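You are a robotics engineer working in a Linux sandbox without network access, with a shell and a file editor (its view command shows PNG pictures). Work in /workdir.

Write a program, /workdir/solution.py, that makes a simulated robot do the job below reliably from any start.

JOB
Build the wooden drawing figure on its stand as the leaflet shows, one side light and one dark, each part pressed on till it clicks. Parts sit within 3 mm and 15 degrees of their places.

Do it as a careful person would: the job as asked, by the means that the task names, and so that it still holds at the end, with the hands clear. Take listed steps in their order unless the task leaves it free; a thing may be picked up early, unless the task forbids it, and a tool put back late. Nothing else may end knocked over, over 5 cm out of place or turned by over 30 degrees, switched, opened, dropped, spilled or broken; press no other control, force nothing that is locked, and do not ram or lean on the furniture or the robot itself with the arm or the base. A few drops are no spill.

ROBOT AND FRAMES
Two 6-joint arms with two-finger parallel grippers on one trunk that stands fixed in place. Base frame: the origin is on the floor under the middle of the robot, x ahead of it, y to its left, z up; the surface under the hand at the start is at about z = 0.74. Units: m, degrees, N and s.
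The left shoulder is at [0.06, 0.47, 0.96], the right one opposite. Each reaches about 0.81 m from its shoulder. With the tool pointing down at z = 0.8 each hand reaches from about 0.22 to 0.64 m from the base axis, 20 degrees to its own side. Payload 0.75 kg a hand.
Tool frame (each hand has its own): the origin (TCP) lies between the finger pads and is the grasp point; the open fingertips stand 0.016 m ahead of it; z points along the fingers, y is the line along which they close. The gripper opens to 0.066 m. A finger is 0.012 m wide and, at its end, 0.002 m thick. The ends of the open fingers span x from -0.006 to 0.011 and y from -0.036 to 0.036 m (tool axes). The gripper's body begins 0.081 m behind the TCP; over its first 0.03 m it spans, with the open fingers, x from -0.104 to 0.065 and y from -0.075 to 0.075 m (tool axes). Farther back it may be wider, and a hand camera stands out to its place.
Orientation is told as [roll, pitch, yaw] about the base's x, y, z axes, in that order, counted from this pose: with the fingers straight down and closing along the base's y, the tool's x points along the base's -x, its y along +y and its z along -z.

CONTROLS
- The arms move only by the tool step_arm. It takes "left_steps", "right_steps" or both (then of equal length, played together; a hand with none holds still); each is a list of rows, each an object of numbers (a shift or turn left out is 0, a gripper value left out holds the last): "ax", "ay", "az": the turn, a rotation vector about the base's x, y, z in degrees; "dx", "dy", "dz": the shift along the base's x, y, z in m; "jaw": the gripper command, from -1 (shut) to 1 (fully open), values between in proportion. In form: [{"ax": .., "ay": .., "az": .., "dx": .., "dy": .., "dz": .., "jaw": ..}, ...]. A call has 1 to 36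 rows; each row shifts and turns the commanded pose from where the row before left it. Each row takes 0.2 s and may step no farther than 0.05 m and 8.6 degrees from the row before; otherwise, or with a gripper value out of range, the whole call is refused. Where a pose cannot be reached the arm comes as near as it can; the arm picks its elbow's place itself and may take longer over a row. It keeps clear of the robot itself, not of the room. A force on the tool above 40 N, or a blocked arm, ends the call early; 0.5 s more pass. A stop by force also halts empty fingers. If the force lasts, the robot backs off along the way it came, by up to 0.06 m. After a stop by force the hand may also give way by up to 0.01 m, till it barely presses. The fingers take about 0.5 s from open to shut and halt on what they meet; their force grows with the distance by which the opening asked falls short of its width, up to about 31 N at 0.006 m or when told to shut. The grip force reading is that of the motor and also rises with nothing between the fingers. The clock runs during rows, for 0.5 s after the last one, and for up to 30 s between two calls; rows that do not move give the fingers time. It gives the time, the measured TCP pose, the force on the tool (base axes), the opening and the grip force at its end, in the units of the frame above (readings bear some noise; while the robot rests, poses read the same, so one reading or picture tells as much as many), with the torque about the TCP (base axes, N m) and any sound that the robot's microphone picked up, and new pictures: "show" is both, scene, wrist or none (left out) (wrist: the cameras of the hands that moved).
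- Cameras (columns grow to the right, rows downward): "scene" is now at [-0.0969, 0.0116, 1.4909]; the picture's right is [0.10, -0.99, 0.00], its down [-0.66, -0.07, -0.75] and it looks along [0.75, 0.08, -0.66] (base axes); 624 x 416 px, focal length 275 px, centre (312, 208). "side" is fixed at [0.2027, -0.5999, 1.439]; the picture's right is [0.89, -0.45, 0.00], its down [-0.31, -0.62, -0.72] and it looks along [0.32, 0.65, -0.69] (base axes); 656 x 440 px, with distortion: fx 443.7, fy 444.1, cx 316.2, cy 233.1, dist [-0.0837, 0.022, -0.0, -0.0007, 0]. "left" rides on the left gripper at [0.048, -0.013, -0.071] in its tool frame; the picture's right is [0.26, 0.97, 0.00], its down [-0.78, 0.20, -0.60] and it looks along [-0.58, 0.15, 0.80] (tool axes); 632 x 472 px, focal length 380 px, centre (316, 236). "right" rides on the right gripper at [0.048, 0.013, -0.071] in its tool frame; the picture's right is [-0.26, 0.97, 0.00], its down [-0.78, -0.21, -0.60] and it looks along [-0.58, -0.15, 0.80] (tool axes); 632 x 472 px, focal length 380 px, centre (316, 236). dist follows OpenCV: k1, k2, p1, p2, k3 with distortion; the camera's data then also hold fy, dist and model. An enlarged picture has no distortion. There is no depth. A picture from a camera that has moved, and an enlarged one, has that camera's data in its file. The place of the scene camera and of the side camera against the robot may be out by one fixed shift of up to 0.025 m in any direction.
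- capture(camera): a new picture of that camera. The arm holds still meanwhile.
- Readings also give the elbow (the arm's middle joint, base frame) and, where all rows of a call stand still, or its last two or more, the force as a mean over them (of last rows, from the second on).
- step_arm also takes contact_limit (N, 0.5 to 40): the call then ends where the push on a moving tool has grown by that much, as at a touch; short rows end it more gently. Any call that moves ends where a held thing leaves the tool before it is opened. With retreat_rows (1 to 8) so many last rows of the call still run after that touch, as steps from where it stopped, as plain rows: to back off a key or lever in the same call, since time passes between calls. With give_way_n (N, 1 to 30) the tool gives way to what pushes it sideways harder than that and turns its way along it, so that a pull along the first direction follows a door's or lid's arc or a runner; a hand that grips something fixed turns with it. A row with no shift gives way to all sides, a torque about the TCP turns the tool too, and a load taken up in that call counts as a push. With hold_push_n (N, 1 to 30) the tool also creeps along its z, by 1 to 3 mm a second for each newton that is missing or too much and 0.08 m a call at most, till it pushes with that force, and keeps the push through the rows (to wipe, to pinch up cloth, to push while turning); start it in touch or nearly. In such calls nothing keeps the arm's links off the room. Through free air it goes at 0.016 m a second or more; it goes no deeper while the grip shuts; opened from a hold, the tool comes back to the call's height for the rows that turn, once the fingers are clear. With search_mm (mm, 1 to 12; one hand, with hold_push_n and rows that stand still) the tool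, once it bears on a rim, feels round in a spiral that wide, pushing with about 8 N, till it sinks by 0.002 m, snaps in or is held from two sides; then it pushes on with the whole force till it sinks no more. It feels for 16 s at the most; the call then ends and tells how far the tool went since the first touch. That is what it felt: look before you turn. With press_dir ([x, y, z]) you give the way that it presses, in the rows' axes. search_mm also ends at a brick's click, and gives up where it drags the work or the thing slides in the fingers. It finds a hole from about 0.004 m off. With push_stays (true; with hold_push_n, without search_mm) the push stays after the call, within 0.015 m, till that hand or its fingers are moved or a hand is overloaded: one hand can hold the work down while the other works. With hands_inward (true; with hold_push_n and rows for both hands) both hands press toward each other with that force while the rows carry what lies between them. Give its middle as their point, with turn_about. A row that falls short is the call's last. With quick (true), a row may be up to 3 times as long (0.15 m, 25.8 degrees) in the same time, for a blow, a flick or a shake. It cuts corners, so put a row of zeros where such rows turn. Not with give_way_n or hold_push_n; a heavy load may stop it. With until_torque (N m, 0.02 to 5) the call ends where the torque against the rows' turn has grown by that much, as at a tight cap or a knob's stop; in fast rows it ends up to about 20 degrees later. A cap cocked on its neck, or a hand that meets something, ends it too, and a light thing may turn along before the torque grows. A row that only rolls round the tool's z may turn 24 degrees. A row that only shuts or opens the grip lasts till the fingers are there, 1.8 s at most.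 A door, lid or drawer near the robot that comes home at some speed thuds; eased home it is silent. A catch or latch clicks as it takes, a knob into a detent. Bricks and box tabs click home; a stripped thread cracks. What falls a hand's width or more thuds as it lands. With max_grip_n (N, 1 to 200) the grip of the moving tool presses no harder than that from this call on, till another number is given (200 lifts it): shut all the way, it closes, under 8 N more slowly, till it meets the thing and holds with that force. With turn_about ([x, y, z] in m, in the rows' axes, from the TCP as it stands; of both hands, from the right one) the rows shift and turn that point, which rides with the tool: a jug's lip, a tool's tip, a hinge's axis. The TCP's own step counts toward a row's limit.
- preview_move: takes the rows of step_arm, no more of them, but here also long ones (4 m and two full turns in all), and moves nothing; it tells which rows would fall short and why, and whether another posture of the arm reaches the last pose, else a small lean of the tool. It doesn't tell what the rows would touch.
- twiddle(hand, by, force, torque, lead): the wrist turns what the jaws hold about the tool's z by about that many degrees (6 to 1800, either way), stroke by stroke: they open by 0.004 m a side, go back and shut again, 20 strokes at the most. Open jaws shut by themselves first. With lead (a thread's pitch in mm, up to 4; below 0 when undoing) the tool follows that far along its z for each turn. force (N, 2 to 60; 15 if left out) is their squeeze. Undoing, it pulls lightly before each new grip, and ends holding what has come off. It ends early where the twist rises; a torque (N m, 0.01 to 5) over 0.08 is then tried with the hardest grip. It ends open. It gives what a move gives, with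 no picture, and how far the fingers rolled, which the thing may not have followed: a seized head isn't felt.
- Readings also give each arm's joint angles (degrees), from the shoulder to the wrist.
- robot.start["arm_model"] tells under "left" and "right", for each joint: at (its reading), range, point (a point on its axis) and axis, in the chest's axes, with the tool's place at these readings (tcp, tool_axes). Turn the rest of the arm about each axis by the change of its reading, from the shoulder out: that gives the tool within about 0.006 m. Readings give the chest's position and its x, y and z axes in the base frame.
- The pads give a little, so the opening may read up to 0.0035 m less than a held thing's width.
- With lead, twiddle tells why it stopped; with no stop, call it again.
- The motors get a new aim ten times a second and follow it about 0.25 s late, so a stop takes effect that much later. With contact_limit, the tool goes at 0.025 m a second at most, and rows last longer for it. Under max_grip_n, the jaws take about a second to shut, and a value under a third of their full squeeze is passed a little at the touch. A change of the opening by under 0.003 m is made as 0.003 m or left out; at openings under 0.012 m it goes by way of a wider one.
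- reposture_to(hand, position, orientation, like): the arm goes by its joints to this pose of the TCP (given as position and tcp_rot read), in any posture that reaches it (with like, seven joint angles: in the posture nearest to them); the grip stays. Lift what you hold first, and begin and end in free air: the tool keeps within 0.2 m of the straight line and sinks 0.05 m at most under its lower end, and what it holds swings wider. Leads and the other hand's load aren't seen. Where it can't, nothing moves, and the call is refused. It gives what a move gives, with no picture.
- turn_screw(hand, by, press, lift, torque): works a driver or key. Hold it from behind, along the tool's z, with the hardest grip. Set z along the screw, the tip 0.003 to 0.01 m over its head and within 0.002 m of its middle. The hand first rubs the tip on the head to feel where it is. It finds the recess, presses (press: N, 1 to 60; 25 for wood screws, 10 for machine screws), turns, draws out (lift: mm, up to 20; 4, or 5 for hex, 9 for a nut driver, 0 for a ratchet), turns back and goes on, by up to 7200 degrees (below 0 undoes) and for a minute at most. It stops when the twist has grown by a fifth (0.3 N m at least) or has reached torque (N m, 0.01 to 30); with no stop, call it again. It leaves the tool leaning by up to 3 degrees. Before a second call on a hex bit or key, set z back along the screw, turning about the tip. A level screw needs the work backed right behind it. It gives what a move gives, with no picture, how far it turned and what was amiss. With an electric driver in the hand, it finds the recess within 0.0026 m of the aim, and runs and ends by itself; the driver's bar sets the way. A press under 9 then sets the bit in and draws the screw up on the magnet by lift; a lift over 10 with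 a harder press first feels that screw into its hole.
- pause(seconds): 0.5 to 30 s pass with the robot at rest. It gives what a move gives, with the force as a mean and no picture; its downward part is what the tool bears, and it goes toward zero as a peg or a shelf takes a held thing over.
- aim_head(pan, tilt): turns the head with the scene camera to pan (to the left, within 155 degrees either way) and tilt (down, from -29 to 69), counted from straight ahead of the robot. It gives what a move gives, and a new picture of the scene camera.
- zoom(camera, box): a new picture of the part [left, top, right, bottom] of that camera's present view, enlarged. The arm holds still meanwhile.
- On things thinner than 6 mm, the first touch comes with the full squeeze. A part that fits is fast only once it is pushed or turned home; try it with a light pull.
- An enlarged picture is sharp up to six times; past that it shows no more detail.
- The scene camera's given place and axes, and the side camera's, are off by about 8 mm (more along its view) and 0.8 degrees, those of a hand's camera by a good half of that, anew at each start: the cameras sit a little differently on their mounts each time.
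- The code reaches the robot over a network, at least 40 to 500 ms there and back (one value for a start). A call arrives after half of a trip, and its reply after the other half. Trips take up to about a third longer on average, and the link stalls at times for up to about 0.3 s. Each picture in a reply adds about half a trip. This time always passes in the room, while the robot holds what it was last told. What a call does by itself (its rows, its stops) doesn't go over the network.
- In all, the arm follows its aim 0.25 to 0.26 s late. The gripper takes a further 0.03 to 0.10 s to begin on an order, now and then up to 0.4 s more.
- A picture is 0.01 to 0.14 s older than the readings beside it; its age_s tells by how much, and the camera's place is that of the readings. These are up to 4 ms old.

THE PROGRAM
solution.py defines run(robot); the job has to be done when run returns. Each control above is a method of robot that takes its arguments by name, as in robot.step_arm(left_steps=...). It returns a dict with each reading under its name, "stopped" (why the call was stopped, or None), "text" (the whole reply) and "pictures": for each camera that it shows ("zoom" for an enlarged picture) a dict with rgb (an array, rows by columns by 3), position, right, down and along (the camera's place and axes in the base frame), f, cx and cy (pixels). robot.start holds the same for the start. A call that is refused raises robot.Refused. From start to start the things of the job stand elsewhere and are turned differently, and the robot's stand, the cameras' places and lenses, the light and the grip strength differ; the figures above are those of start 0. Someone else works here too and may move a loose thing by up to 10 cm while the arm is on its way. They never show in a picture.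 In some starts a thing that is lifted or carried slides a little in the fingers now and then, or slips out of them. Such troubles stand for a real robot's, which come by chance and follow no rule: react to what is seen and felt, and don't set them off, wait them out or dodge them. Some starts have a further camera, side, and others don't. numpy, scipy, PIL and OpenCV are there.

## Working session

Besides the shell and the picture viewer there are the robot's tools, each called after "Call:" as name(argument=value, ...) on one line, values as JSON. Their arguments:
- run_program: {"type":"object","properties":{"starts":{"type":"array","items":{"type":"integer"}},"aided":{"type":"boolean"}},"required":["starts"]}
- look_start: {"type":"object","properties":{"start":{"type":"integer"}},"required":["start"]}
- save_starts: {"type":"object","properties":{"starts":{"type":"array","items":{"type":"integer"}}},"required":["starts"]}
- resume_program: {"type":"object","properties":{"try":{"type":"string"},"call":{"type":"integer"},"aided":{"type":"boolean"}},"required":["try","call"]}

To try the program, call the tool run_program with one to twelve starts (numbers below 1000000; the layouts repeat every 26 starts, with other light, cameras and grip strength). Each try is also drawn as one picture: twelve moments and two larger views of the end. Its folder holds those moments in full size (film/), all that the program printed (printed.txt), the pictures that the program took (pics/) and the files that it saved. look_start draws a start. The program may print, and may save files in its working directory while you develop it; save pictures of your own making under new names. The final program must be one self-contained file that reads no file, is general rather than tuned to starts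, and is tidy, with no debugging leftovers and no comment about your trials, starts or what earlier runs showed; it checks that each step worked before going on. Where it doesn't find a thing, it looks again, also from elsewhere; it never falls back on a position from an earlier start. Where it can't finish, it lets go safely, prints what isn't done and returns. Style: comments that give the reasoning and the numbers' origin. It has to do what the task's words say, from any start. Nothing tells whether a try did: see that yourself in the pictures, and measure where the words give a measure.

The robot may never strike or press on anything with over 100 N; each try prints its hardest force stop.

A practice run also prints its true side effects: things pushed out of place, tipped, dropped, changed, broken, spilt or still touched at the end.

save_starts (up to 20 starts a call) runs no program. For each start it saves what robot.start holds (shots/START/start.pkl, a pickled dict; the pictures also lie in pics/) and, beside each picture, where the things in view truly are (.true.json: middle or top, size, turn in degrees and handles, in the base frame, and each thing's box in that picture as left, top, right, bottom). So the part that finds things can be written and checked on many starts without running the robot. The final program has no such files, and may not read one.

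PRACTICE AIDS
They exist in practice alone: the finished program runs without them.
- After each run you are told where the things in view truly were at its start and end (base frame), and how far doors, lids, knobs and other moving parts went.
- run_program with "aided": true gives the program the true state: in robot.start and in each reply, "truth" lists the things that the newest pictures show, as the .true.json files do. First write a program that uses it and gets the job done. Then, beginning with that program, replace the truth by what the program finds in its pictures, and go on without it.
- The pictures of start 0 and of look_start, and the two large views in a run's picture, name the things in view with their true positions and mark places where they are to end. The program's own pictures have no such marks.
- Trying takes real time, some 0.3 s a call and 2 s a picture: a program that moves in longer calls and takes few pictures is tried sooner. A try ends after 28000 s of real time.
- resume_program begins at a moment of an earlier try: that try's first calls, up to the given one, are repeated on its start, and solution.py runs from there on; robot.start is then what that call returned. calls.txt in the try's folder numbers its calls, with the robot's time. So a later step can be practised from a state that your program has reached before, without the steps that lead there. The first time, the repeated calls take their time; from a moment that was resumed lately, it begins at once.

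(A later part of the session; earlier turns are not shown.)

```bash
cd /workdir; cat src/e_survey.py
```

```text
# ---------------------------------------------------------------------------
# Finding things on the table
# ---------------------------------------------------------------------------

# The part of the table that is searched (x and y ranges): all that the arms can reach.
AREA = np.array([[0.20, 0.80], [-0.56, 0.56]])
# How far a part's axis tilts from the upright when it lies; this follows from its taper.
LYING = {"shin": 87, "thigh": 86, "upper arm": 93, "forearm": 92, "hand": 98, "hips": 100, "chest": 86, "head": 78}
ROUND = ("shin", "thigh", "upper arm", "forearm", "head")


def rests(name):
    """The ways in which a part can rest, as poses with its middle over the origin. Upright is the last."""
    kind = kind_of(name)
    ways = [rx(LYING[kind] * DEG)] if kind in LYING else [ry(np.pi / 2), ry(-np.pi / 2)] if kind == "foot" else []
    if kind == "chest":
        ways.append(ways[0] @ rz(np.pi))
    thing = Thing(name, None)
    ways = [way @ shift(*-thing.middle) for way in ways + [np.eye(4)]]
    return [shift(0, 0, -apply(way, thing.points)[:, 2].min()) @ way for way in ways]


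RESTS = {name: rests(name) for name in SHAPES}


@functools.cache
def symmetries(name):
    """The turns that leave a part looking the same."""
    kind = kind_of(name)
    step = 10 if kind in ROUND else 180 if kind in ("hips", "hand") else 360
    return np.array([rz(a * DEG) for a in range(0, 360, step)])


def lean(thing):
    """The turn (a rotation vector) that would lay a thing as it rests on a flat floor."""
    ups = (np.array(RESTS[thing.name])[:, None] @ symmetries(thing.name))[..., 2, :3].reshape(-1, 3)
    return swing(thing.T[:3, :3] @ ups[(ups @ thing.T[2, :3]).argmax()], UP)


class Board(Thing):
    """The board that the kit lies on. Its frame is at the middle of its top."""

    def __init__(self, T):
        across, along, thick = np.divide(BOARD, (2, 2, 1))
        super().__init__("board", T, [box((-across, across), (-along, along), (-thick, 0), "board")])

    def inside(self, points):
        """How far points lie within its edges."""
        return (np.multiply(BOARD[:2], MM / 2) - np.abs(apply(inv(self.T), points)[..., :2])).min(-1)

    def floor(self, points):
        """The height of what lies under points. The step is spread over 8 mm, as places are no surer."""
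        return TABLE + (FLOOR - TABLE) * ramp(self.inside(points), -1 * MM, 7 * MM)

    def bear(self, thing, eye):
        """Slides a thing along the line of sight till it rests on table or board.

        A picture hardly tells its distance, nor a lean of a few degrees.
        """
        if np.linalg.norm(lean(thing)) < 6 * DEG:
            thing.T = turn(lean(thing), thing.centre) @ thing.T
        way = unit(thing.centre - eye)
        for _ in range(3):
            points = apply(thing.T, thing.points)
            high = (points[:, 2] - self.floor(points)).min()
            thing.T = shift(*(way / -way[2] if way[2] < -0.4 else -UP) * high * 0.9) @ thing.T


def lying_slack(thing, shifts=4.0, turns=10.0):
    """A loose thing may be off in the table's plane; it may also lean on a pin or the board's edge."""
    return Slack([thing], shift(*thing.centre), (shifts, shifts, 0.4), (turns / 2, turns / 2, turns))


def neutral(rgb):
    """The colour that grey would have among these pixels, at the brightness of table and board.

    Against green, the table's red and blue are -0.12 and -0.15 (log), the board's -0.02 and 0.07.
    """
    tints = np.log((rgb + 8) / (rgb[:, 1:2] + 8))
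    cast = tints - np.where(tints[:, 2:] > -0.04, (-0.02, 0, 0.07), (-0.12, 0, -0.15))
    plain = np.abs(cast).max(1) < 0.11
    if plain.sum() < 500:
        return np.median(rgb[:, 1])
    return np.median(rgb[plain, 1]) * np.exp(np.median(cast[plain], 0))


class TopView:
    """Pictures from one standpoint, laid onto the table's plane at 1 mm a pixel (rows: x, columns: y)."""

    def __init__(self, views, screens=()):
        self.views, self.screens, self.eye = views, screens, views[0].T[:3, 3]
        xs, ys = (np.arange(low, high, MM) for low, high in AREA)
        self.grid = np.stack([*np.meshgrid(xs, ys, indexing="ij"), np.full((len(xs), len(ys)), FLOOR)], -1)
        self.rgb = np.zeros(self.grid.shape, np.float32)
        self.wood = np.zeros(self.grid.shape[:2], np.float32)
        self.seen = np.zeros(self.grid.shape[:2], bool)
        for view in views:
            pixels, depth = view.project(self.grid)
            shown = view.holds(pixels, 1) & (depth > 0.02)
            if not shown.any():
                continue
            rgb, wood = sample(view.rgb, pixels)[shown], sample(view.wood, pixels)[shown]
            self.rgb[shown] = rgb / neutral(rgb)
            self.wood[shown] = wood
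            self.seen |= shown
        for screen in screens:
            self.seen &= self.cover(screen) == 0
        self.wood *= self.seen
        pale = ramp(self.rgb[..., 0], 0.9, 1.15)
        self.light, self.dark = self.wood * (0.5 + 0.5 * pale), self.wood * (1 - 0.9 * pale)

    def cells(self, points):
        """Where points show in the top view (column, row)."""
        drop = np.maximum(self.eye[2] - points[..., 2:], 0.01)
        flat = self.eye[:2] + (points[..., :2] - self.eye[:2]) * (self.eye[2] - FLOOR) / drop
        return np.clip((flat - AREA[:, 0]) / MM, -5000, 5000)[..., ::-1].astype(np.float32)

    def cover(self, thing, stuffs=("light", "dark", "black")):
        """The mask of what a thing covers."""
        return painted([self.cells(apply(thing.T, piece.points)) for piece in thing.pieces if piece.stuff in stuffs],
                       self.wood.shape)

    def shade(self, name):
        """The map of a part's wood. The other wood counts a little: light parts have shaded rims."""
        return self.wood if name in ("stand", "chest") else self.dark if "dark" in name else self.light

    def likeness(self, thing):
        """How much more of its wood lies within a thing's outline than in a ring around it."""
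        clouds = [self.cells(apply(thing.T, piece.points)) for piece in thing.pieces if piece.stuff != "metal"]
        corner, size = window(np.vstack(clouds), 6)
        weights = stamp(painted([cloud - corner for cloud in clouds], size[::-1]), 9)
        return (cut(self.shade(thing.name), corner, size) * weights).sum()

    def find_board(self):
        r, g, b = np.moveaxis(np.log(self.rgb + 0.05), -1, 0)
        blue = cv2.morphologyEx(((b > g - 0.03) & (b > r + 0.02) & self.seen).astype(np.uint8), cv2.MORPH_OPEN, np.ones((9, 9)))
        blue = cv2.resize(blue.astype(np.float32), None, fx=0.25, fy=0.25, interpolation=cv2.INTER_AREA) - 0.4
        found = []
        for yaw in np.arange(-30, 31, 2) * DEG:
            corners = apply(rz(yaw), np.multiply([(-1, -1, 0), (-1, 1, 0), (1, 1, 0), (1, -1, 0)], BOARD) / 8)[:, 1::-1]
            mask = np.zeros((201, 201), np.float32)
            cv2.fillConvexPoly(mask, np.round(corners + 100).astype(np.int32), 1)
            _, best, _, (column, row) = cv2.minMaxLoc(cv2.matchTemplate(np.pad(blue, 100), mask, cv2.TM_CCORR))
            found.append((best / mask.sum(), yaw, self.grid[4 * row + 2, 4 * column + 2]))
        best, yaw, middle = max(found, key=lambda entry: entry[0])
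        return Board(shift(*middle) @ rz(yaw)) if best > 0.2 else None

    def clutter(self, board, things):
        """Points on what is neither table, board nor part. White beyond the board is the standing leaflet."""
        r, g, b = np.moveaxis(np.log(self.rgb + 0.05), -1, 0)
        other = self.seen & ((g < r + 0.03) | (g > 0.4)) & (board.inside(self.grid) < -0.01)
        local = apply(inv(board.T), self.grid)
        for thing in things:
            other &= cv2.dilate(self.cover(thing), np.ones((13, 13))) == 0
        white = other & (g > 0.3) & (np.abs(r - b) < 0.3) & (local[..., 0] > 0.15) & (np.abs(local[..., 1]) < 0.42)
        points = []
        for mask, grow, heights in ((other, 35, (0.015, 0.035)), (white, 11, np.arange(0, 0.28, 0.015))):
            mask = cv2.morphologyEx(cv2.morphologyEx(mask.astype(np.uint8), cv2.MORPH_CLOSE, np.ones((5, 5))),
                                    cv2.MORPH_OPEN, np.ones((grow, grow)))[::12, ::12]
            if grow == 11:
                mask = mask & (np.cumsum(mask, 0) == 1)
            # The leaflet leans back by about a quarter of its height.
            points += [self.grid[::12, ::12][mask > 0] + (0.25 * height * (grow == 11), 0, height) for height in heights]
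        return np.vstack(points)

    def guesses(self, name, board, blob):
        """The best poses of a part within a blob (left, top, width, height, area), by masks at 2 mm a pixel."""
        middle = self.grid[blob[1] + blob[3] // 2, blob[0] + blob[2] // 2].copy()
        middle[2] = board.floor(middle)
        solid = [piece.points for piece in SHAPES[name] if piece.stuff in ("light", "dark")]
        found = []
        for way in RESTS[name]:
            alike = way[2, 2] > 0.9 and kind_of(name) in ROUND + ("stand",)
            yaws = np.arange(0, 360, 360 if alike else 12) * DEG
            clouds = [self.cells(apply(way, points) @ axis_turns(2, -yaws) + middle) / 2 for points in solid]
            corner, size = window(np.concatenate(clouds, 1).reshape(-1, 2), 3)
            room = np.maximum(blob[2:4] // 2 - size // 3, 8) + size
            start = (blob[:2] + blob[2:4] // 2) // 2 - room // 2
            shade = cv2.resize(cut(self.shade(name), 2 * start, 2 * room), tuple(room), interpolation=cv2.INTER_AREA)
            tried = []
            for k, yaw in enumerate(yaws):
                mask = painted([cloud[k] - corner for cloud in clouds], size[::-1])
                if 4 * mask.sum() > 2.2 * blob[4]:
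                    continue
                _, best, _, at = cv2.minMaxLoc(cv2.matchTemplate(shade, stamp(mask, 5), cv2.TM_CCORR))
                tried.append((best, yaw, middle + np.r_[(start + at - corner)[::-1] * 2 * MM, 0]))
            # A part looks much alike from several sides: keep the best pose of each quarter turn.
            while tried:
                best, yaw, at = max(tried, key=lambda entry: entry[0])
                found.append((best, name, at, shift(*at) @ rz(yaw) @ way))
                tried = [entry for entry in tried if np.cos(entry[1] - yaw) < 0.3]
        return [entry for entry in found if entry[0] > 0.3]

    def turn_stand(self, stand):
        """Turns the stand so that its prints lie on the palest and the darkest patch."""
        spots = np.array([(x, y, 18) for x in (-LEGS, LEGS) for y in range(-28, 10, 4)]) * MM

        def contrast(T):
            cream, dark = sample(self.rgb, self.cells(apply(T, spots))[None]).reshape(2, -1, 3)
            return cream[:, 2].mean() - dark[:, 0].mean()
        stand.T = max((stand.T @ rz(yaw * DEG) for yaw in range(0, 360, 5)), key=contrast)

    def judge(self, thing, board, known, reaches):
        """Fits a guess and gives its merit: up to 1 for its edges, up to 1 for its mask, less for leaning."""
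        views = [view for view in self.views if view.holds(view.project(thing.centre)[0], -60)]
        near = [other for other in known if np.linalg.norm(other.centre - thing.centre) < 0.12]
        fit(views, [thing], [lying_slack(thing)], reaches, [*near, *self.screens])
        board.bear(thing, self.eye)
        thing.merit = thing.score + self.likeness(thing) - 0.25 * np.linalg.norm(lean(thing))
        return thing.merit

    def find(self, names, board, known=(), near=None):
        """Finds these things among the wooden blobs (near a point, if given), apart from the things known."""
        taken = np.zeros(self.wood.shape, np.uint8)
        for thing in known:
            taken |= self.cover(thing)
        free = ((self.wood > 0.5) & (cv2.dilate(taken, np.ones((3, 3))) == 0)).astype(np.uint8)
        _, labels, blobs, _ = cv2.connectedComponentsWithStats(cv2.morphologyEx(free, cv2.MORPH_OPEN, np.ones((5, 5))))
        guesses = []
        for label, blob in enumerate(blobs):
            if label == 0 or blob[4] < 110 or blob[2:4].max() > 330:
                continue
            mine = labels == label
            if near is not None and np.linalg.norm(self.grid[mine] - near, axis=1).min() > 0.03:
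                continue
            pale = (self.light[mine] > self.dark[mine]).sum()
            for name in names:
                if (blob[4] - pale if "dark" in name else pale) > 80:
                    guesses += self.guesses(name, board, blob)
        # Only guesses that come near the best one for their spot are worth fitting, and few of them finely.
        rough = []
        merits, spots = np.array([g[0] for g in guesses]), np.array([g[2] for g in guesses])
        for best, name, at, T in guesses:
            if best > 0.78 * merits[np.linalg.norm(spots - at, axis=1) < 0.012].max():
                thing = Thing(name, T)
                if name == "stand":
                    self.turn_stand(thing)
                if self.judge(thing, board, known, (3.5, 2)) > 0.6:
                    rough.append(thing)
        merits, spots = np.array([t.merit for t in rough]), np.array([t.centre for t in rough])
        fine = [thing for thing, at in zip(rough, spots)
                if thing.merit > merits[np.linalg.norm(spots - at, axis=1) < 0.012].max() - 0.35
                and self.judge(thing, board, known, (2, 1.5, 1)) > 1.0]
        chosen = {}
        for thing in sorted(fine, key=lambda thing: -thing.merit):
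            mask = self.cover(thing)
            if thing.name not in chosen and (mask & taken).sum() < 0.3 * mask.sum():
                chosen[thing.name] = thing
                taken |= mask
        return chosen


def painted(clouds, shape):
    """The mask of the convex hulls of these clouds of pixels."""
    mask = np.zeros(shape, np.uint8)
    for cloud in clouds:
        cv2.fillConvexPoly(mask, np.round(cv2.convexHull(cloud.astype(np.float32)) * 8).astype(np.int32), 1, shift=3)
    return mask


def window(cloud, margin):
    corner = np.floor(cloud.min(0)).astype(int) - margin
    return corner, np.ceil(cloud.max(0)).astype(int) + margin + 1 - corner


def stamp(mask, width):
    """Weights that give the mean within a mask less the mean in a ring around it."""
    ring = cv2.dilate(mask, np.ones((width, width))) - mask
    return mask * np.float32(1 / max(mask.sum(), 1)) - ring * np.float32(1 / max(ring.sum(), 1))


def level(views, board):
    """Corrects the scene camera's height and tilt by the board's known size."""
    # The camera may be off by a fixed 25 mm and a further 8 mm and 0.8 degrees.
    slacks = [Slack(views, shift(*views[0].T[:3, 3]), (0.01, 0.01, 16), (0.8, 0.8, 0.001)),
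              Slack([board], board.T, (30, 30, 0.01), (0.001, 0.001, 5))]
    fit(views, [board], slacks, (20, 15, 10, 6, 4, 3, 2))
```

```bash
cd /workdir; cat src/f_plan.py
```

```text
# ---------------------------------------------------------------------------
# Choosing grips and ways
# ---------------------------------------------------------------------------

# Where each kind can be held: a point between the pads (mm), the bearings about its axis from which the
# hand may come (0: from +y, closing across x), and how poor a hold that is for pressing it on.
HOLDS = {
    "foot": [((0, -10, 8.5), (90, 270), np.inf), ((0, -12, 8.5), (0, 180), 0)],
    "shin": [((0, 0, 30), (0,), 0), ((0, 0, 42), (0,), 1), ((0, 0, 20), (0,), 0.5)],
    "thigh": [((0, 0, 32), (0,), 0), ((0, 0, 46), (0,), 1), ((0, 0, 22), (0,), 0.5)],
    "upper arm": [((0, 0, 26), (0,), 0), ((0, 0, 36), (0,), 0.7)],
    "forearm": [((0, 0, 21), (0,), 0), ((0, 0, 28), (0,), 0.7)],
    "hand": [((0, 0, 22), (0, 90), 0)],
    "head": [((0, 0, 29), (0,), 0)],
    "hips": [((0, 0, 13), (0, 90), 0)],
    "chest": [((0, 0, 28), (0, 180), 0), ((0, 0, 22), (0, 180), 0.5), ((0, 0, 50), (90, 270), 1)],
    "stand": [((0, 0, 140), range(0, 360, 15), 0)],
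}
# How far the hand may lean from square to the part's axis, over its pin.
LEANS = (-46, -40, -28, -15, 0, 10, 20, 28, 34, 40, 46, 60, 75, 90)
# The fingers come down this much wider than the part.
CLEARANCE = 13 * MM
# How far the fingertips reach past the point held. A foot is pressed on with less, to keep them above its sole.
OVERLAP, SHORT_OVERLAP = 9 * MM, 4.5 * MM

Grips = collections.namedtuple("Grips", "poses widths overlaps costs rough")
# One carry: the part's pose before and after it, the tool's pose on the part, and the part's width there.
Step = collections.namedtuple("Step", "cost arm start goal grip width rough final")


@functools.cache
def skin(name, spacing):
    """Points all over a thing's surface."""
    out = []
    for piece in SHAPES[name]:
        axes = [np.linspace(low, high, int((high - low) / spacing) + 2) for low, high in zip(piece.points.min(0), piece.points.max(0))]
        grid = np.stack(np.meshgrid(*axes), -1).reshape(-1, 3)
        heights = grid @ piece.planes[:, :3].T + piece.planes[:, 3]
        shell = np.abs(heights.max(1)) < 0.6 * spacing
        out.append((grid - piece.planes[heights.argmax(1), :3] * heights.max(1, keepdims=True))[shell])
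    return np.vstack(out)


def grip_on(name, at, lean, flip, overlap=OVERLAP):
    """The tool's pose on a part and the part's width there, or None if the hand doesn't fit.

    In the frame at, the fingers close along x and come from +y, leaning toward +z. Flip turns the hand over.
    """
    z, half, inner = np.array(FINGER)[[4, 2, 0]].T * MM
    along = -np.array([0, np.cos(lean * DEG), np.sin(lean * DEG)])
    T = at @ frame(along, np.cross((-1 if flip else 1, 0, 0), along)) @ shift(-PADS * MM, 0, overlap - z[-1])
    local = apply(inv(T), skin(name, 2 * MM))
    between = local[(local[:, 2] < z[-1]) & (np.abs(local[:, 0] - PADS * MM) < np.interp(local[:, 2], z, half))]
    left, right = ((side * between[:, 1] - np.interp(between[:, 2], z, inner)).max() for side in (1, -1))
    if left + right < STROKE - 3 * MM and min(piece.outside(local[::5]).min() for piece in HAND_BODY) > 10 * MM:
        return T @ shift(0, (left - right) / 2, 0), left + right, overlap
    return None


@functools.cache
def good_grips(name):
    """The grips that hold a part squarely, with their costs for pressing it on."""
    out = []
    for point, bearings, cost in HOLDS[kind_of(name)]:
        for bearing, lean, flip in itertools.product(bearings, LEANS, (False, True)):
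            # A hand that leans little leaves the joint in view; unflipped, its own camera sees the joint too.
            pressing = cost + ((lean - 20) / 30) ** 2 + 0.5 * flip if lean > -20 else np.inf
            if name == "stand":
                pressing = ((lean - 70) / 30) ** 2 if lean > 20 else np.inf
            for overlap, cost_on in [(OVERLAP, np.inf), (SHORT_OVERLAP, pressing)] if "foot" in name else [(OVERLAP, pressing)]:
                if grip := grip_on(name, shift(*np.multiply(point, MM)) @ rz(bearing * DEG), lean, flip, overlap):
                    out.append((*grip, cost_on, False))
    return out


def rough_grips(thing):
    """Grips from all around on a part as it lies. They only serve to fetch it from where no good one reaches."""
    point = apply(thing.T, np.multiply(HOLDS[kind_of(thing.name)][0][0], MM))
    found = [grip_on(thing.name, inv(thing.T) @ shift(*point) @ rz(yaw * DEG) @ rx(np.pi / 2), lean, flip)
             for yaw in range(0, 360, 15) for lean, flip in ((0, False), (28, False), (40, False), (40, True), (46, True), (53, True))]
    return [(*grip, np.inf, True) for grip in found if grip]


BODY_POINTS = np.vstack([piece.points for piece in HAND_BODY])


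def on_robot(arm, T):
    """Whether the hand is where the robot won't let it go: at its own base or by the arm's column."""
    points = np.vstack([BODY_POINTS[::2] * (1, 0, 1), np.multiply([(0, -25, 16), (0, 25, 16), (0, -75, -85), (0, 75, -85)], MM)])
    x, y, z = np.moveaxis(points @ np.swapaxes(T[..., :3, :3], -1, -2) + (T[..., None, :3, 3] - arm.shoulder), -1, 0)
    return ((x < 0.14) & (z < -0.118) | (x < 0.172) & (z < -0.18) | (np.hypot(x, y) < np.where(z < -0.07, 0.18, 0.13))).any(-1)


def strain(arm, T):
    """The cost of postures: none in the middle of the joints' ranges, endless beyond them."""
    q = arm.joints(T)
    spare = np.minimum(q - RANGES[:, 0], RANGES[:, 1] - q)
    # The tool lies up to 6 degrees from where it is read; the straighter the wrist, the more the rolls turn for that.
    spare[..., 3::2] = (spare[..., 3::2] + 7 * DEG) * np.sin(q[..., 4:5]) - 7 * DEG
    cost = 3 * (np.clip(1 - spare / (np.array([10, 10, 30, 15, 20, 15]) * DEG), 0, 1) ** 2).sum(-1)
    cost = np.where((spare < 0).any(-1), np.nan, cost)
    fair = ~np.isnan(cost)
    fair[fair] = ~on_robot(arm, T[fair])
    return np.where(fair, cost, np.inf)


def lowest(T, points):
    return (T[..., 2, :3] @ points.T).min(-1) + T[..., 2, 3]


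class Obstacles:
    """What an arm has to keep clear of, as clouds of points, and the table."""

    def __init__(self, board, things, clutter):
        self.board, self.things = board, list(things)
        pins = apply(board.T, [(u * MM, v * MM, z * MM) for u, v in BOARD_PINS for z in (2, 5, 8)])
        self.fine = np.vstack([pins] + [apply(thing.T, skin(thing.name, 3 * MM)) for thing in self.things])
        self.coarse = np.vstack([pins, clutter] + [apply(thing.T, skin(thing.name, 8 * MM)) for thing in self.things])

    def tips(self, T, opening):
        """How far the fingertips are above the floor, with the board counted 3 mm wider."""
        corners = np.zeros(np.shape(opening) + (4, 3)) + [((PADS + x) * MM, 0, FINGER[0][0] * MM) for x in (-5.5, 5.5) * 2]
        corners[..., 1] = np.multiply.outer(np.add(opening, 2 * MM) / 2, (1, 1, -1, -1))
        corners = corners @ np.swapaxes(T[..., :3, :3], -1, -2) + T[..., None, :3, 3]
        return (corners[..., 2] - np.where(self.board.inside(corners) > -3 * MM, FLOOR, TABLE)).min(-1)

    def backed_off(self, T, opening):
        """Poses drawn back along the fingers till the tips clear the floor, and by how much."""
        back = np.clip((0.5 * MM - self.tips(T, opening)) / np.maximum(-T[..., 2, 2], 0.05), 0, None)
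        T = T.copy()
        T[..., :3, 3] -= T[..., :3, 2] * back[..., None]
        return T, back

    def finger_room(self, T, opening):
        near = self.fine[np.abs(self.fine - T[:3, 3]).max(1) < 0.1]
        local = apply(inv(T), np.vstack([near, T[:3, 3] + 1]))
        return min(piece.outside(local).min() for piece in fingers(round(opening, 3)))

    def body_room(self, arm, T, more=()):
        """The least room around hand and forearm (and more pieces in the tool's frame) at one pose."""
        local = apply(inv(T), self.coarse)
        local = np.vstack([local[np.abs(local + (0.02, 0, 0.09)).max(1) < 0.2], np.ones(3)])
        pieces = [*HAND_BODY, *more]
        room = min(piece.outside(local).min() for piece in pieces)
        room = min(room, min(lowest(T, piece.points) for piece in pieces) - FLOOR)
        elbow, wrist, _ = arm.links(arm.joints(T, anyhow=True))
        high = self.coarse[self.coarse[:, 2] > min(wrist[2], elbow[2]) - 0.08] - wrist
        share = np.clip(high @ (elbow - wrist) / FORE ** 2, 0, 1)
        return min(room, np.linalg.norm(high - share[:, None] * (elbow - wrist), axis=1).min(initial=1) - 0.04)

    def crowding(self, arm, poses, opening, least=6 * MM):
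        """The cost of how near the hand comes to things along these poses.

        Fingertips are placed to a millimetre or two and may brush a loose part. The hand's body may be
        6 mm from where it is thought to be.
        """
        body = min(self.body_room(arm, T) for T in poses)
        if body < least:
            return np.inf
        finger = min(self.finger_room(T, opening) for T in poses)
        if finger < -2 * MM:
            return np.inf
        return (max(0, 4 * MM - finger) / (2 * MM)) ** 2 + (max(0, 20 * MM - body) / (7 * MM)) ** 2

    def reaching(self, arm, T, opening):
        """The cost of the room on the way in to a grip."""
        return self.crowding(arm, [T, T @ shift(0, 0, -0.02), hover(T, 0.04), lookout(T)], opening)

    def free_spots(self, thing, keep_off):
        """A few spots on either side where a part has most room on a flat floor, with their costs."""
        x, y = np.meshgrid(np.arange(0.30, 0.54, 0.015), np.arange(-0.40, 0.41, 0.015))
        spots = np.column_stack([x.ravel(), y.ravel(), np.zeros(x.size)])
        spots[:, 2] = self.board.floor(spots)
        size = np.linalg.norm(thing.points - thing.middle, axis=1).max()
        room = KDTree(self.coarse[self.coarse[:, 2] < FLOOR + 0.1, :2]).query(spots[:, :2])[0]
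        room = np.minimum(room, np.abs(self.board.inside(spots)) + 0.01) - size
        costs = (np.where(room > 3 * MM, (1 - ramp(room, 0, 0.035)) ** 2 * 3, np.inf)
                 + ((spots[:, 0] - 0.41) / 0.1) ** 2 + ((np.abs(spots[:, 1]) - 0.2) / 0.12) ** 2
                 + 20 * ramp(np.linalg.norm((spots - keep_off)[:, :2], axis=1) - size, 0.15, 0.06))
        chosen = []
        for side in (1, 1, 1, -1, -1, -1):
            best = np.where(side * spots[:, 1] > 0, costs, np.inf).argmin()
            if np.isfinite(costs[best]):
                chosen.append((spots[best], costs[best]))
            costs = np.where(np.linalg.norm(spots - spots[best], axis=1) < 0.05, np.inf, costs)
        return chosen

    def vantage(self, arm, point, ways, costs):
        """The hand's pose that shows a point best, with the camera at the end of one of these ways from it."""
        # The point is to show above the picture's middle, clear of the fingers.
        T = np.array([[frame(-way, np.cross(way, (0.6, 0.8, 0.01)), point + way) @ rz(roll * DEG) @ rx(-0.25)
                       for roll in range(0, 360, 15)] for way in ways]) @ inv(arm.camera)
        far = np.abs(arm.joints(T, anyhow=True) - arm.q) @ (0.3, 0.3, 0.3, 0.2, 0.2, 0.2)
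        around = self.coarse[np.linalg.norm(self.coarse - point, axis=1) > 0.03] - point

        def extra(index):
            way = ways[index[0]]
            aside = np.linalg.norm(around - np.clip(around @ way / (way @ way), 0, 1)[:, None] * way, axis=1).min()
            room = self.body_room(arm, T[index], fingers(STROKE))
            return 10 * ramp(aside, 0.025, 0.005) + 5 * ramp(room, 0.06, 0.025) if room > 0.025 else np.inf
        index = cheapest(strain(arm, T) + far + np.asarray(costs)[:, None], extra)[1]
        return T[index] if index else None

    def route(self, arm, goal):
        """Joint angles that lead from the arm's posture to the goal's, clear of everything; None if none do."""
        more = list(fingers(round(arm.opening, 3)))
        if arm.load:
            held = apply(arm.grip, arm.load.points) / MM
            more.append(Piece(held[ConvexHull(held).vertices], ""))
        ends = [arm.q, goal]
        rooms = [self.body_room(arm, arm.tool(q), more) for q in ends]
        spots = [arm.tool(q)[:3, 3] for q in ends]

        def clear(a, b):
            count = int(np.abs(b - a) @ (0.5, 0.5, 0.4, 0.2, 0.25, 0.12) / 0.02) + 2
            for T in arm.tool(np.linspace(a, b, count))[np.argsort(np.abs(np.arange(count) % 4 - 2), kind="stable")]:
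                # 25 mm of room are wanted on the way; near its ends only what these have.
                need = min([0.025] + [room - 2 * MM + 0.15 * max(0, np.linalg.norm(T[:3, 3] - at) - 0.06) for room, at in zip(rooms, spots)])
                if self.body_room(arm, T, more) < need or on_robot(arm, T):
                    return False
            return True

        stops = [shift(0, 0, up) @ arm.tool(q) @ shift(0, 0, -back) for q in ends for up, back in ((0.06, 0), (0.04, 0.07), (0.14, 0.04))]
        random = np.random.default_rng(0)
        stops += [shift(x, y * arm.side, z) @ rz(-arm.side * a) @ ry(b)
                  for x, y, z, a, b in random.uniform((0.22, 0.1, 0.9, -0.3, 2.0), (0.5, 0.45, 1.2, 1.5, 3.1), (14, 5))]
        nodes = np.array(ends + [q for q in arm.joints(np.array(stops)) if not np.isnan(q).any()])
        lengths = np.linalg.norm((nodes[:, None] - nodes) * (0.5, 0.5, 0.4, 0.15, 0.2, 0.08), axis=2) + 0.03
        checked = set()
        while True:
            before = dijkstra(lengths, indices=0, return_predecessors=True)[1]
            if before[1] < 0:
                return None
            chain = [1]
            while chain[0]:
                chain.insert(0, before[chain[0]])
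            for a, b in zip(chain, chain[1:]):
                if (a, b) not in checked and not clear(nodes[a], nodes[b]):
                    lengths[a, b] = lengths[b, a] = 0
                    break
                checked.add((a, b))
            else:
                return list(nodes[chain[1:]])


def lookout(T, back=0.075):
    """A pose short of T from which the camera has T's spot in view and the fingers don't hide it."""
    return T @ shift(0.15 * back, 0, -back)


def hover(T, up=0.03, back=0.0):
    return shift(0, 0, up) @ T @ shift(0, 0, -back)


def entry(T):
    """The pose from which a part is brought to its seat: clear of the figure, even if the arm is 15 mm off."""
    return hover(T, 0.03, 0.04)


def table_poses(arm, name, places, grips, obstacles):
    """The tool's poses for each place and grip, their costs, and the openings on the way there."""
    T = places[..., None, :, :] @ grips.poses
    opening = np.minimum(grips.widths + CLEARANCE, STROKE) + np.zeros(T.shape[:-2])
    down = -T[..., 2, 2]
    T, back = obstacles.backed_off(T, opening)
    # How far the tips still reach past the part's middle. Along a slim part, a leaning fingertip's corner counts, too.
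    corner = np.where(grips.rough | (kind_of(name) in ("foot", "head")), 2 * MM, 5 * MM)
    overlap = grips.overlaps - back + corner * np.minimum(np.abs(T[..., 2, 0]) / np.maximum(down, 0.05), 1)
    cost = np.full(back.shape, np.inf)
    fair = (overlap > 1.5 * MM) & (down > 0.05) & (lowest(T, BODY_POINTS) > FLOOR + 6 * MM)
    skew = np.arcsin(np.clip(T[fair][:, 2, 1], -1, 1))
    cost[fair] = (strain(arm, T[fair]) + np.minimum(strain(arm, lookout(T[fair])), 20) + (skew / (12 * DEG)) ** 2
                  + (np.clip(5.5 * MM - overlap[fair], 0, None) / (1.2 * MM)) ** 2)
    return T, cost, opening


def cheapest(guesses, extra, limit=60):
    """Goes through options by their first costs, adding the extra cost of each, till none can be cheaper.

    Gives the best total and its index.
    """
    best = np.inf, None
    for flat in np.argsort(guesses, axis=None)[:limit]:
        index = np.unravel_index(flat, guesses.shape)
        if guesses[index] >= best[0] - 0.2:
            break
        total = guesses[index] + extra(index)
        if total < best[0]:
            best = total, index
    return best


def seat_costs(arm, name, T, holds):
    """The first costs of pressing a part on from these tool poses, given those of the holds."""
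    cost = holds + np.where(lowest(T, BODY_POINTS) < FLOOR + 6 * MM, np.inf, 0)
    fair = np.isfinite(cost)
    cost[fair] += strain(arm, T[fair]) + strain(arm, entry(T[fair]))
    if name != "stand":
        # From its own side of the figure, a hand leaves the joint in view of the head and of the other
        # hand. From the other side it would have to reach past the rod.
        side = ("light" in name) - ("dark" in name) or arm.side
        across = side * unit(T[..., :2, 2])[..., 1]
        cost += np.where(across > 0.3, np.inf, 1.5 * (1 + across) + 2 * (side != arm.side))
    return cost


def best_seat(arm, T, costs, width, obstacles, room):
    """The least cost of pressing a part on from one of these tool poses, with that much room, and its index."""
    opening = min(width + 5 * MM, STROKE)
    return cheapest(costs, lambda index: 2 * obstacles.crowding(arm, [T[index], entry(T[index])], opening, room), 12)


class Planner:
    """Plans how one part gets to one of its goals: at once, or by way of a spot where it is taken anew.

    The obstacles are those of now, and later those that there will be when it is taken anew.
    """

    def __init__(self, arms, thing, goals, obstacles, spent, later, rough):
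        self.arms, self.thing, self.obstacles, self.later, self.spent = arms, thing, obstacles, later, spent
        self.name, self.turns = thing.name, symmetries(thing.name)
        # Of the poses that look alike, the one with y uppermost comes first, as it does among the rests.
        self.starts = max(thing.T @ self.turns, key=lambda T: T[2, 1]) @ self.turns
        lying = Thing(self.name, self.starts[0])
        self.grips = Grips(*map(np.array, zip(*good_grips(self.name), *(rough_grips(lying) if rough else []))))
        self.goals = (goals[:, None] @ self.turns).reshape(-1, 4, 4)
        self.takes, self.seats = {}, {}
        for arm in arms:
            T, cost, opening = table_poses(arm, self.name, self.starts, self.grips, obstacles)
            for side, failed in spent[self.name]:
                # Grips like one that has failed cost more.
                cost = cost + 4 * (side == arm.name) * ramp(np.einsum("...ij,ij", T[..., :3, :3], failed[:3, :3]), 2.5, 3)
            self.takes[arm] = T, cost, opening
            T = self.goals[:, None] @ self.grips.poses
            self.seats[arm] = T, seat_costs(arm, self.name, T, self.grips.costs)
        self.seat = functools.cache(self.seat)
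        self.take = functools.cache(self.take)

    def seat(self, arm, k):
        """The cost of pressing the part on with this grip, and the goal for it."""
        T, cost = self.seats[arm]
        total, index = best_seat(arm, T[:, k], cost[:, k], self.grips.widths[k], self.later, 12 * MM)
        return total, self.goals[index] if index else None

    def take(self, arm, j, k):
        T, _, opening = self.takes[arm]
        return self.obstacles.reaching(arm, T[j, k], opening[j, k])

    def step(self, cost, arm, j, k, goal, final):
        return Step(cost, arm, self.starts[j], goal, self.grips.poses[k], self.grips.widths[k], self.grips.rough[k], final)

    def direct(self):
        """The best step that takes the part straight to its goal, or None."""
        steps = []
        for arm in self.arms:
            least = self.seats[arm][1].min(0)

            def extra(index):
                seat = self.seat(arm, index[1])[0] - least[index[1]]
                return seat if np.isinf(seat) else seat + self.take(arm, *index)
            total, index = cheapest(self.takes[arm][1] + least, extra, 150)
            if index:
                steps.append(self.step(total, arm, *index, self.seat(arm, index[1])[1], True))
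        return min(steps, key=lambda step: step.cost, default=None)

    def by_way_of(self, places, costs):
        """The best step that puts the part down at one of these places, or None.

        Places from which it can't go straight on cost about as much as two more carries.
        """
        places = places[:, None] @ (self.turns[:1] if kind_of(self.name) in ROUND else self.turns)
        there = {arm: table_poses(arm, self.name, places, self.grips, self.obstacles) for arm in self.arms}
        ahead = np.stack([there[arm][1] + [self.seat(arm, k)[0] if np.isfinite(cost).any() else np.inf
                                           for k, cost in enumerate(np.moveaxis(there[arm][1], 2, 0))] for arm in self.arms], 1)
        least = np.minimum(ahead.min((1, 2, 3)), 25)

        @functools.cache
        def go_on(p):
            def extra(index):
                T, _, opening = there[self.arms[index[0]]]
                return self.later.reaching(self.arms[index[0]], T[p][index[1:]], opening[p][index[1:]])
            return min(cheapest(ahead[p], extra, 8)[0], 25) - least[p]

        # A rough hold may leave the part anyhow between the fingers, so it is only put down as it lay.
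        rough = self.grips.rough * np.where(places[..., 2, :3] @ self.starts[0, 2, :3] < 0.8, 1000, 4)[..., None]
        steps = []
        for arm in self.arms:
            cost, (put, put_cost, opening) = self.takes[arm][1], there[arm]
            usable = np.isfinite(put_cost).any((0, 1))
            first, best = np.full(cost.shape[1], np.inf), {}
            for flat in np.argsort(np.where(usable, cost, np.inf), axis=None)[:200]:
                j, k = np.unravel_index(flat, cost.shape)
                if usable[k] and np.isfinite(cost[j, k]) and k not in best and np.isfinite(self.take(arm, j, k)):
                    first[k], best[k] = cost[j, k] + self.take(arm, j, k), j

            def extra(index):
                return go_on(index[0]) + self.obstacles.reaching(arm, put[index], opening[index])
            total, index = cheapest(first + put_cost + rough + (costs + least)[:, None, None], extra, 200)
            if index:
                p, j, k = index
                steps.append(self.step(total, arm, best[k], k, places[p, j], False))
        return min(steps, key=lambda step: step.cost, default=None)
```

```bash
cd /workdir; cat src/g_cell.py src/h_job.py
```

```text
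# ---------------------------------------------------------------------------
# Seeing and moving among the things
# ---------------------------------------------------------------------------

def log(*words):
    pass


class Cell:
    """The robot and what it knows of the table.

    Things are kept in one frame, that of the scene camera's survey. Each hand picture tells anew where
    that hand is in it, so that the arms' own errors drop out.
    """

    def __init__(self, robot):
        self.robot = robot
        self.arms = [Arm(robot, "left"), Arm(robot, "right")]
        # The things by name, and the names of those that are in their places, the stand first.
        self.things, self.built = {}, []
        self.board, self.clutter, self.hints = None, np.zeros((0, 3)), np.zeros((0, 3))
        self.scene, self.scene_fix = None, np.eye(4)
        self.spent, self.moved = collections.defaultdict(list), set()
        self.random = np.random.default_rng(0)

    @property
    def figure(self):
        return [self.things[name] for name in self.built]

    @property
    def loose(self):
        return [thing for thing in self.things.values() if thing not in self.figure]

    @property
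    def to_do(self):
        return [name for name in ORDER if name not in self.built]

    @property
    def missing(self):
        return [name for name in SHAPES if name not in [*self.things, *(arm.load.name for arm in self.arms if arm.load)]]

    def figure_slack(self, shifts, turns):
        """The stand slides on the board under a push of some 5 N, with all that is on it."""
        return Slack(self.figure, self.things["stand"].T, (shifts, shifts, 0.3), (0.1, 0.1, turns))

    def obstacles(self, *but):
        """What stands on the table. An arm that is left out has the other arm in its way, too."""
        others = [other.cloud() for other in self.arms if other not in but and any(arm in but for arm in self.arms)]
        return Obstacles(self.board, [thing for thing in self.things.values() if thing not in but],
                         np.vstack([self.clutter, *others]))

    def other(self, arm):
        return self.arms[arm is self.arms[0]]

    def home(self, arm):
        """A pose that leaves the whole table in the scene camera's view and the other arm free."""
        return shift(*arm.shoulder + (0.22, 0.04 * arm.side, 0.1)) @ ry(np.pi)

    def travel(self, arm, T, pace=1.0):
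        """Takes a hand to T through free air, after the other one has gone home."""
        self.park(self.other(arm))
        self.go(arm, T, pace)

    def park(self, arm):
        if gap(arm.where(), self.home(arm))[0] > 0.05:
            self.go(arm, self.home(arm))

    def go(self, arm, T, pace=1.0):
        route = self.obstacles(arm).route(arm, arm.joints(T, anyhow=True))
        if route is None:
            raise Setback(f"the {arm.name} arm has no clear way")
        path, before = [], arm.q
        for q in route:
            arm.recall(q)
            q = arm.joints(arm.reading(arm.tool(q)), anyhow=True)
            # A row at rest keeps the trailing arm from cutting the corner.
            path += [q + arm.lag(q, np.sign(q - before))] * 2
            before = q
        arm.drive(path, pace)

    def calibrate(self, arm, picture):
        """Finds where a hand's camera sits from the fingertips in its picture. Tells whether these showed."""
        view = View(picture)
        view.T = arm.mount.copy()
        tips = Thing("fingertips", np.eye(4), fingers(round(arm.opening, 4), 4))
        fit([view], [tips], [Slack([view], view.T, (3, 3, 5), 0.3)], (9, 7, 5, 4, 3, 2, 1, 0.7))
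        log("calibrated", arm.name, tips.score, (view.T[:3, 3] - arm.mount[:3, 3]) / MM)
        if tips.score > 0.35:
            arm.camera = view.T
        return tips.score > 0.35

    def scene_view(self, box):
        view = View(self.robot.zoom(camera="scene", box=[float(edge) for edge in box])["pictures"]["zoom"])
        view.T = self.scene_fix @ view.T
        return view

    def scene_zoom(self, point, times=6):
        """An enlarged scene picture around a point."""
        size = self.scene.size / times
        corner = np.clip(self.scene.project(apply(inv(self.scene_fix), point))[0] - size / 2, 0, self.scene.size - size)
        return self.scene_view([*corner, *corner + size])

    def scene_tiles(self):
        """Enlarged scene pictures that cover the table, at about 1.5 pixels a millimetre."""
        size, views = self.scene.size / 5.2, []
        x, y = np.meshgrid(*(np.linspace(low, high, 30) for low, high in AREA + [[0.02, -0.02], [0.04, -0.04]]))
        pixels = self.scene.project(np.column_stack([x.ravel(), y.ravel(), np.full(x.size, FLOOR)]))[0]

        def corners(values, span, limit):
            low, high = max(values.min(), 0), min(values.max(), limit)
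            return np.clip(np.linspace(low, high - span, int(np.ceil((high - low) / span / 0.97))), 0, limit - span)

        for top in corners(pixels[:, 1], size[1], self.scene.size[1]):
            band = pixels[(pixels[:, 1] >= top) & (pixels[:, 1] <= top + size[1])]
            views += [self.scene_view([left, top, left + size[0], top + size[1]])
                      for left in corners(band[:, 0], size[0], self.scene.size[0])]
        return views

    def begin(self):
        """Measures the cameras, finds board and parts, and brings the survey's frame onto the arms'."""
        firsts = [(arm, arm.T, self.robot.start["pictures"][arm.name]) for arm in self.arms]
        for arm, T, picture in firsts:
            self.calibrate(arm, picture)
            arm.anchor(arm.joints(self.home(arm)))
        self.scene = View(self.robot.aim_head(pan=0, tilt=50)["pictures"]["scene"])
        views = self.scene_tiles()
        self.board = TopView(views).find_board()
        if self.board is None:
            raise Setback("the kit's board is not in sight")
        before = views[0].T
        level(views, self.board)
        self.scene_fix = views[0].T @ inv(before)
        self.survey(views)
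        offsets = []
        for arm, T, picture in firsts:
            view, hand, shown = self.look(arm, 0.06, picture)
            if len(shown) > 2:
                offsets.append(arm.off * (1, 1, 0))
                if self.missing:
                    self.take_stock(TopView([view], [hand]))
            arm.note_pose(arm.tool(arm.aim))
        if offsets:
            back = shift(*-np.mean(offsets, axis=0))
            for thing in [self.board, *self.things.values()]:
                thing.T = back @ thing.T
            self.clutter, self.scene_fix = apply(back, self.clutter), back @ self.scene_fix
            for arm in self.arms:
                arm.off, arm.sightings = apply(back, arm.off), []
        if self.missing:
            self.seek(self.missing)

    def take_stock(self, top):
        """Checks the loose things against a view from above, and seeks all others in what is left over."""
        sure = self.figure
        shows = top.seen & (sum((top.cover(thing) for thing in sure), np.zeros(top.seen.shape)) == 0)
        unseen, doubtful = [], []
        for thing in [thing for thing in self.things.values() if thing not in sure]:
            mask, T = top.cover(thing) > 0, thing.T
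            if shows[mask].sum() <= 0.75 * mask.sum():
                unseen.append(thing)
            elif top.judge(thing, self.board, [other for other in self.things.values() if other is not thing], (3, 2, 1.5, 1)) > 1.5:
                sure = sure + [thing]
            else:
                thing.T = T
                doubtful.append(thing)
        held = [arm.load for arm in self.arms if arm.load]
        found = top.find([name for name in SHAPES if name not in [thing.name for thing in sure + held]], self.board, sure + unseen)
        for thing in unseen:
            # A thing that is believed to lie out of view only gives way to a clear find.
            if thing.name in found and found[thing.name].merit < max(1.5, thing.merit - 0.1):
                del found[thing.name]
        for thing in doubtful:
            if top.likeness(thing) < 0.3 or any(np.linalg.norm(other.centre - thing.centre) < 0.012 for other in found.values()):
                del self.things[thing.name]
        self.things.update(found)
        log("stock", "doubtful", [t.name for t in doubtful], *[f"{n}:{t.merit:.2f}" for n, t in found.items()], "MISSING", self.missing)

    def follow_figure(self, views):
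        """Fits the figure to the scene camera's pictures, in case it has been pushed."""
        start, tried = [thing.T for thing in self.figure], []
        views = [view for view in views if np.linalg.norm(view.project(self.figure[-1].centre)[0] / view.size - 0.5) < 1.2]
        for yaw in (None, 0, 15, -15, 35, -35):
            for thing, T in zip(self.figure, start):
                thing.T = T
            if yaw is not None:
                slack = self.figure_slack(10, 10)
                slack.move(np.r_[0, 0, 0, 0, 0, yaw * DEG])
                at = self.figure[0].centre
                whole = self.scene_zoom(at, 3)
                pixel = whole.project(at + search([whole], self.figure, [], 0.11))[0]
                slack.move(np.r_[(whole.on_plane(pixel, at[2]) - at) @ slack.hinge[:3, :3], 0, 0, 0])
            fit(views, self.figure, [self.figure_slack(5, 8)], (6, 4, 3, 2, 1.5, 1), self.loose)
            score = np.average([thing.score for thing in self.figure], weights=[thing.seen + 1 for thing in self.figure])
            tried.append((score, [thing.T for thing in self.figure]))
            log("figure", yaw, score, self.figure[0].T[:3, 3] / MM, rotvec(self.figure[0].T) / DEG)
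            if score > 0.6:
                break
        score, poses = max(tried, key=lambda entry: entry[0])
        for thing, T in zip(self.figure, poses if score > 0.4 else start):
            thing.T = T

    def survey(self, views=None):
        """Takes stock with the scene camera. Notes where missing parts may be: unexplained wood, or behind the figure."""
        if not views:
            for arm in self.arms:
                self.park(arm)
        top = TopView(views or self.scene_tiles())
        if self.figure:
            self.follow_figure(top.views)
        self.take_stock(top)
        self.clutter = top.clutter(self.board, self.things.values())
        left = top.wood > 0.5
        for thing in self.loose:
            left &= cv2.dilate(top.cover(thing), np.ones((7, 7))) == 0
        self.hints = top.grid[left & (self.board.inside(top.grid) > -0.1)][::20]

    def seek(self, names):
        """Looks for things from close above, all over the table, the likeliest spots first."""
        spots = np.array([(x, y, FLOOR) for x in (0.34, 0.57) for y in (-0.38, -0.19, 0, 0.19, 0.38)])
        spots[:, :2] += self.random.uniform(-0.03, 0.03, (len(spots), 2))
        ways = np.array([(x, y, z) for x in (-0.14, -0.07, 0) for y in (-0.08, 0, 0.08) for z in (0.24, 0.3)])
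        while len(spots) and set(names) & set(self.missing):
            near = np.linalg.norm(spots[:, None] - self.hints, axis=2) < 0.13
            best = near.sum(1).argmax()
            arm = self.arms[int(spots[best, 1] < 0)]
            T = self.obstacles().vantage(arm, spots[best], ways, 15 * np.linalg.norm(ways[:, :2], axis=1))
            spots, self.hints = np.delete(spots, best, 0), self.hints[~near[best]]
            if T is not None:
                self.travel(arm, T)
                view, hand, _ = self.look(arm, 0.03)
                self.take_stock(TopView([view], [hand]))

    def hand_view(self, arm, picture=None):
        """A picture from a hand, and that hand as a thing, both where the hand is believed to be."""
        view = View(picture or self.robot.capture(camera=arm.name)["pictures"][arm.name])
        arm.note_pose(view.T @ inv(arm.mount))
        hand = Thing("hand", arm.where(), fingers(round(arm.opening, 3)))
        view.T = hand.T @ arm.camera
        return view, hand

    def look(self, arm, reach, picture=None):
        """Finds a hand's place, and that of the things near it, from its picture.

        The hand may be off by about reach. Gives the picture's view, the hand, and the things that showed.
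        """
        view, hand = self.hand_view(arm, picture)
        screens = [hand] + ([Thing(arm.load.name, hand.T @ arm.grip)] if arm.load else [])
        rig = [view, *screens]
        things = [thing for thing in self.things.values() if view.holds(view.project(thing.centre)[0], -20)
                  and 0.03 < view.project(thing.centre)[1] < view.T[2, 3] - TABLE + 0.25]
        before = {thing: thing.T for thing in things + self.figure}
        slack = Slack(rig, hand.T, max(2, reach / MM / 3), 2.5 if reach else 1)
        if reach:
            slack.move(np.r_[-search([view], things, [], reach) @ hand.T[:3, :3], 0, 0, 0])
            fit([view], things + [self.board], [slack], (10, 8, 6, 5, 4, 3), screens)
        # Board, figure and parts share out what they disagree.
        free = [lying_slack(thing, 2.5, 5) for thing in things if thing not in self.figure]
        free.append(Slack([self.board], self.board.T, (1.5, 1.5, 0.01), (0.001, 0.001, 0.2)))
        if self.figure:
            free.append(self.figure_slack(1.5, 1))
        fit([view], things + [self.board], [slack] + free, (4, 3, 2, 1.5, 1) if reach else (3, 2, 1.5, 1), screens)
        shown = [thing for thing in things if thing.score > 0.45]
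        kept = shown + (self.figure if set(self.figure) & set(shown) else [])
        for thing, T in before.items():
            if thing not in kept:
                thing.T = T
            elif thing not in self.figure:
                self.board.bear(thing, view.T[:3, 3])
        if shown:
            arm.seen_at(hand.T)
        log("look", arm.name, view, things + [self.board], screens, arm.off / MM, rotvec(arm.askew) / DEG)
        return view, hand, shown
# ---------------------------------------------------------------------------
# What to carry where
# ---------------------------------------------------------------------------

# The stand's turn: toes toward the robot, the light side at the left arm.
FACING = rz(-np.pi / 2)
# What one more carry costs, against the costs of grips.
CARRY = 6


class Foreman(Cell):
    """Chooses the next carry."""

    chosen_site = None

    @property
    def site(self):
        """The stand's pose under the figure."""
        return self.things["stand"].T if self.built else self.chosen_site

    def choose_site(self):
        """Where the stand is to be: on a flat floor, between the arms, with few parts to clear away."""
        stand = self.things["stand"]
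        spots = np.array([(x, y, 0) for x in np.arange(0.36, 0.53, 0.01) for y in np.arange(-0.1, 0.11, 0.01)] + [stand.T[:3, 3]])
        spots[:, 2] = self.board.floor(spots)
        pins = KDTree(apply(self.board.T, [(u * MM, v * MM, 0) for u, v in BOARD_PINS])).query(spots)[0]
        inside = self.board.inside(spots)
        costs = ((spots[:, 0] - 0.43) / 0.04) ** 2 + (spots[:, 1] / 0.04) ** 2
        for thing in self.loose:
            costs += CARRY * (self.distance(thing, spots) < 0.063)
        fair = np.where((pins > 0.065) & ((inside > 0.05) | (inside < -0.068)), costs, np.inf)[:-1]
        askew = gap(stand.T, FACING)[1]
        if askew < 15 * DEG and stand.T[2, 2] > np.cos(3 * DEG) and not -0.056 < inside[-1] < 0.04 and costs[-1] < fair.min() + CARRY:
            return stand.T
        return shift(*spots[fair.argmin()]) @ FACING

    def distance(self, thing, spots):
        return KDTree(apply(thing.T, skin(thing.name, 8 * MM))[:, :2]).query(spots[..., :2])[0]

    def planner(self, name, ahead=False, rough=False):
        """The planner for a part. Ahead: with the figure as it will be at that part's turn."""
        thing, coming = self.things[name], self.to_do[:self.to_do.index(name)]
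        now = later = self.obstacles(thing)
        if coming:
            things = [other for other in now.things if other.name not in coming]
            later = Obstacles(self.board, things + [Thing(n, self.site @ seat_of(n)) for n in coming], self.clutter)
        return Planner(self.arms, thing, (self.site @ seat_of(name))[None], later if ahead else now, self.spent, later, rough)

    def detour(self, name):
        """The best step that puts a thing down somewhere better."""
        plan, kind = self.planner(name, rough=name != "stand"), kind_of(name)
        if name == "stand":
            spots, ways, yaws = [(self.site[:3, 3], 0)], [np.eye(4)], range(0, 360, 30)
        else:
            # Slim parts would topple if they were stood up.
            spots = plan.obstacles.free_spots(plan.thing, self.site[:3, 3])
            ways, yaws = RESTS[name][:None if kind in ("foot", "hips", "chest") else -1], range(0, 360, 30)
        options = [(shift(*spot) @ rz(yaw * DEG) @ way, cost + (2 if kind == "chest" and way[2, 2] > 0.9 else 0))
                   for spot, cost in spots for way in ways for yaw in yaws]
        return plan.by_way_of(*map(np.array, zip(*options))) if options else None

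    def next_step(self, name):
        """The next carry toward getting a thing to its place: which thing, and how."""
        if name == "stand":
            for thing in self.loose:
                if self.distance(thing, self.site[:3, 3]) < 0.063 and (step := self.detour(thing.name)):
                    return thing.name, step
        step = self.planner(name).direct()
        if step and step.cost < CARRY + 2:
            return name, step
        options = [(step.cost, name, step)] if step else []
        if step := self.detour(name):
            options.append((step.cost + CARRY, name, step))
        if min([option[0] for option in options], default=np.inf) > 25:
            options += self.clearings(name)
        if not options:
            raise Setback(f"no hand can take the {name}")
        return min(options, key=lambda option: option[0])[1:]

    def clearings(self, name):
        """Carries that take another part out of this one's way, with the cost of the whole."""
        thing, options = self.things[name], []
        goal = apply(self.site @ seat_of(name), thing.middle)
        near = {other.name: min(np.linalg.norm(other.centre - at) for at in (thing.centre, goal))
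                for other in self.loose if other is not thing}
        for other in sorted((other for other in near if near[other] < 0.16), key=near.get)[:5]:
            kept = self.things.pop(other)
            step = self.planner(name).direct()
            rest = step.cost if step else CARRY + step.cost if (step := self.detour(name)) else np.inf
            self.things[other] = kept
            if rest < 25 and (step := self.detour(other)):
                options.append((rest + CARRY + min(step.cost, 10), other, step))
                break
        return options

    def hemmed_in(self):
        """A loose part that the growing figure would put out of the hands' reach, and a carry that takes it away."""
        for thing in self.loose:
            if self.distance(thing, self.site[:3, 3]) < 0.16 and thing.name not in self.moved:
                step = self.planner(thing.name, ahead=True).direct()
                if (step is None or step.cost > 2 * CARRY) and (step := self.detour(thing.name)):
                    return thing.name, step
                self.moved.add(thing.name)
        return None, None
```

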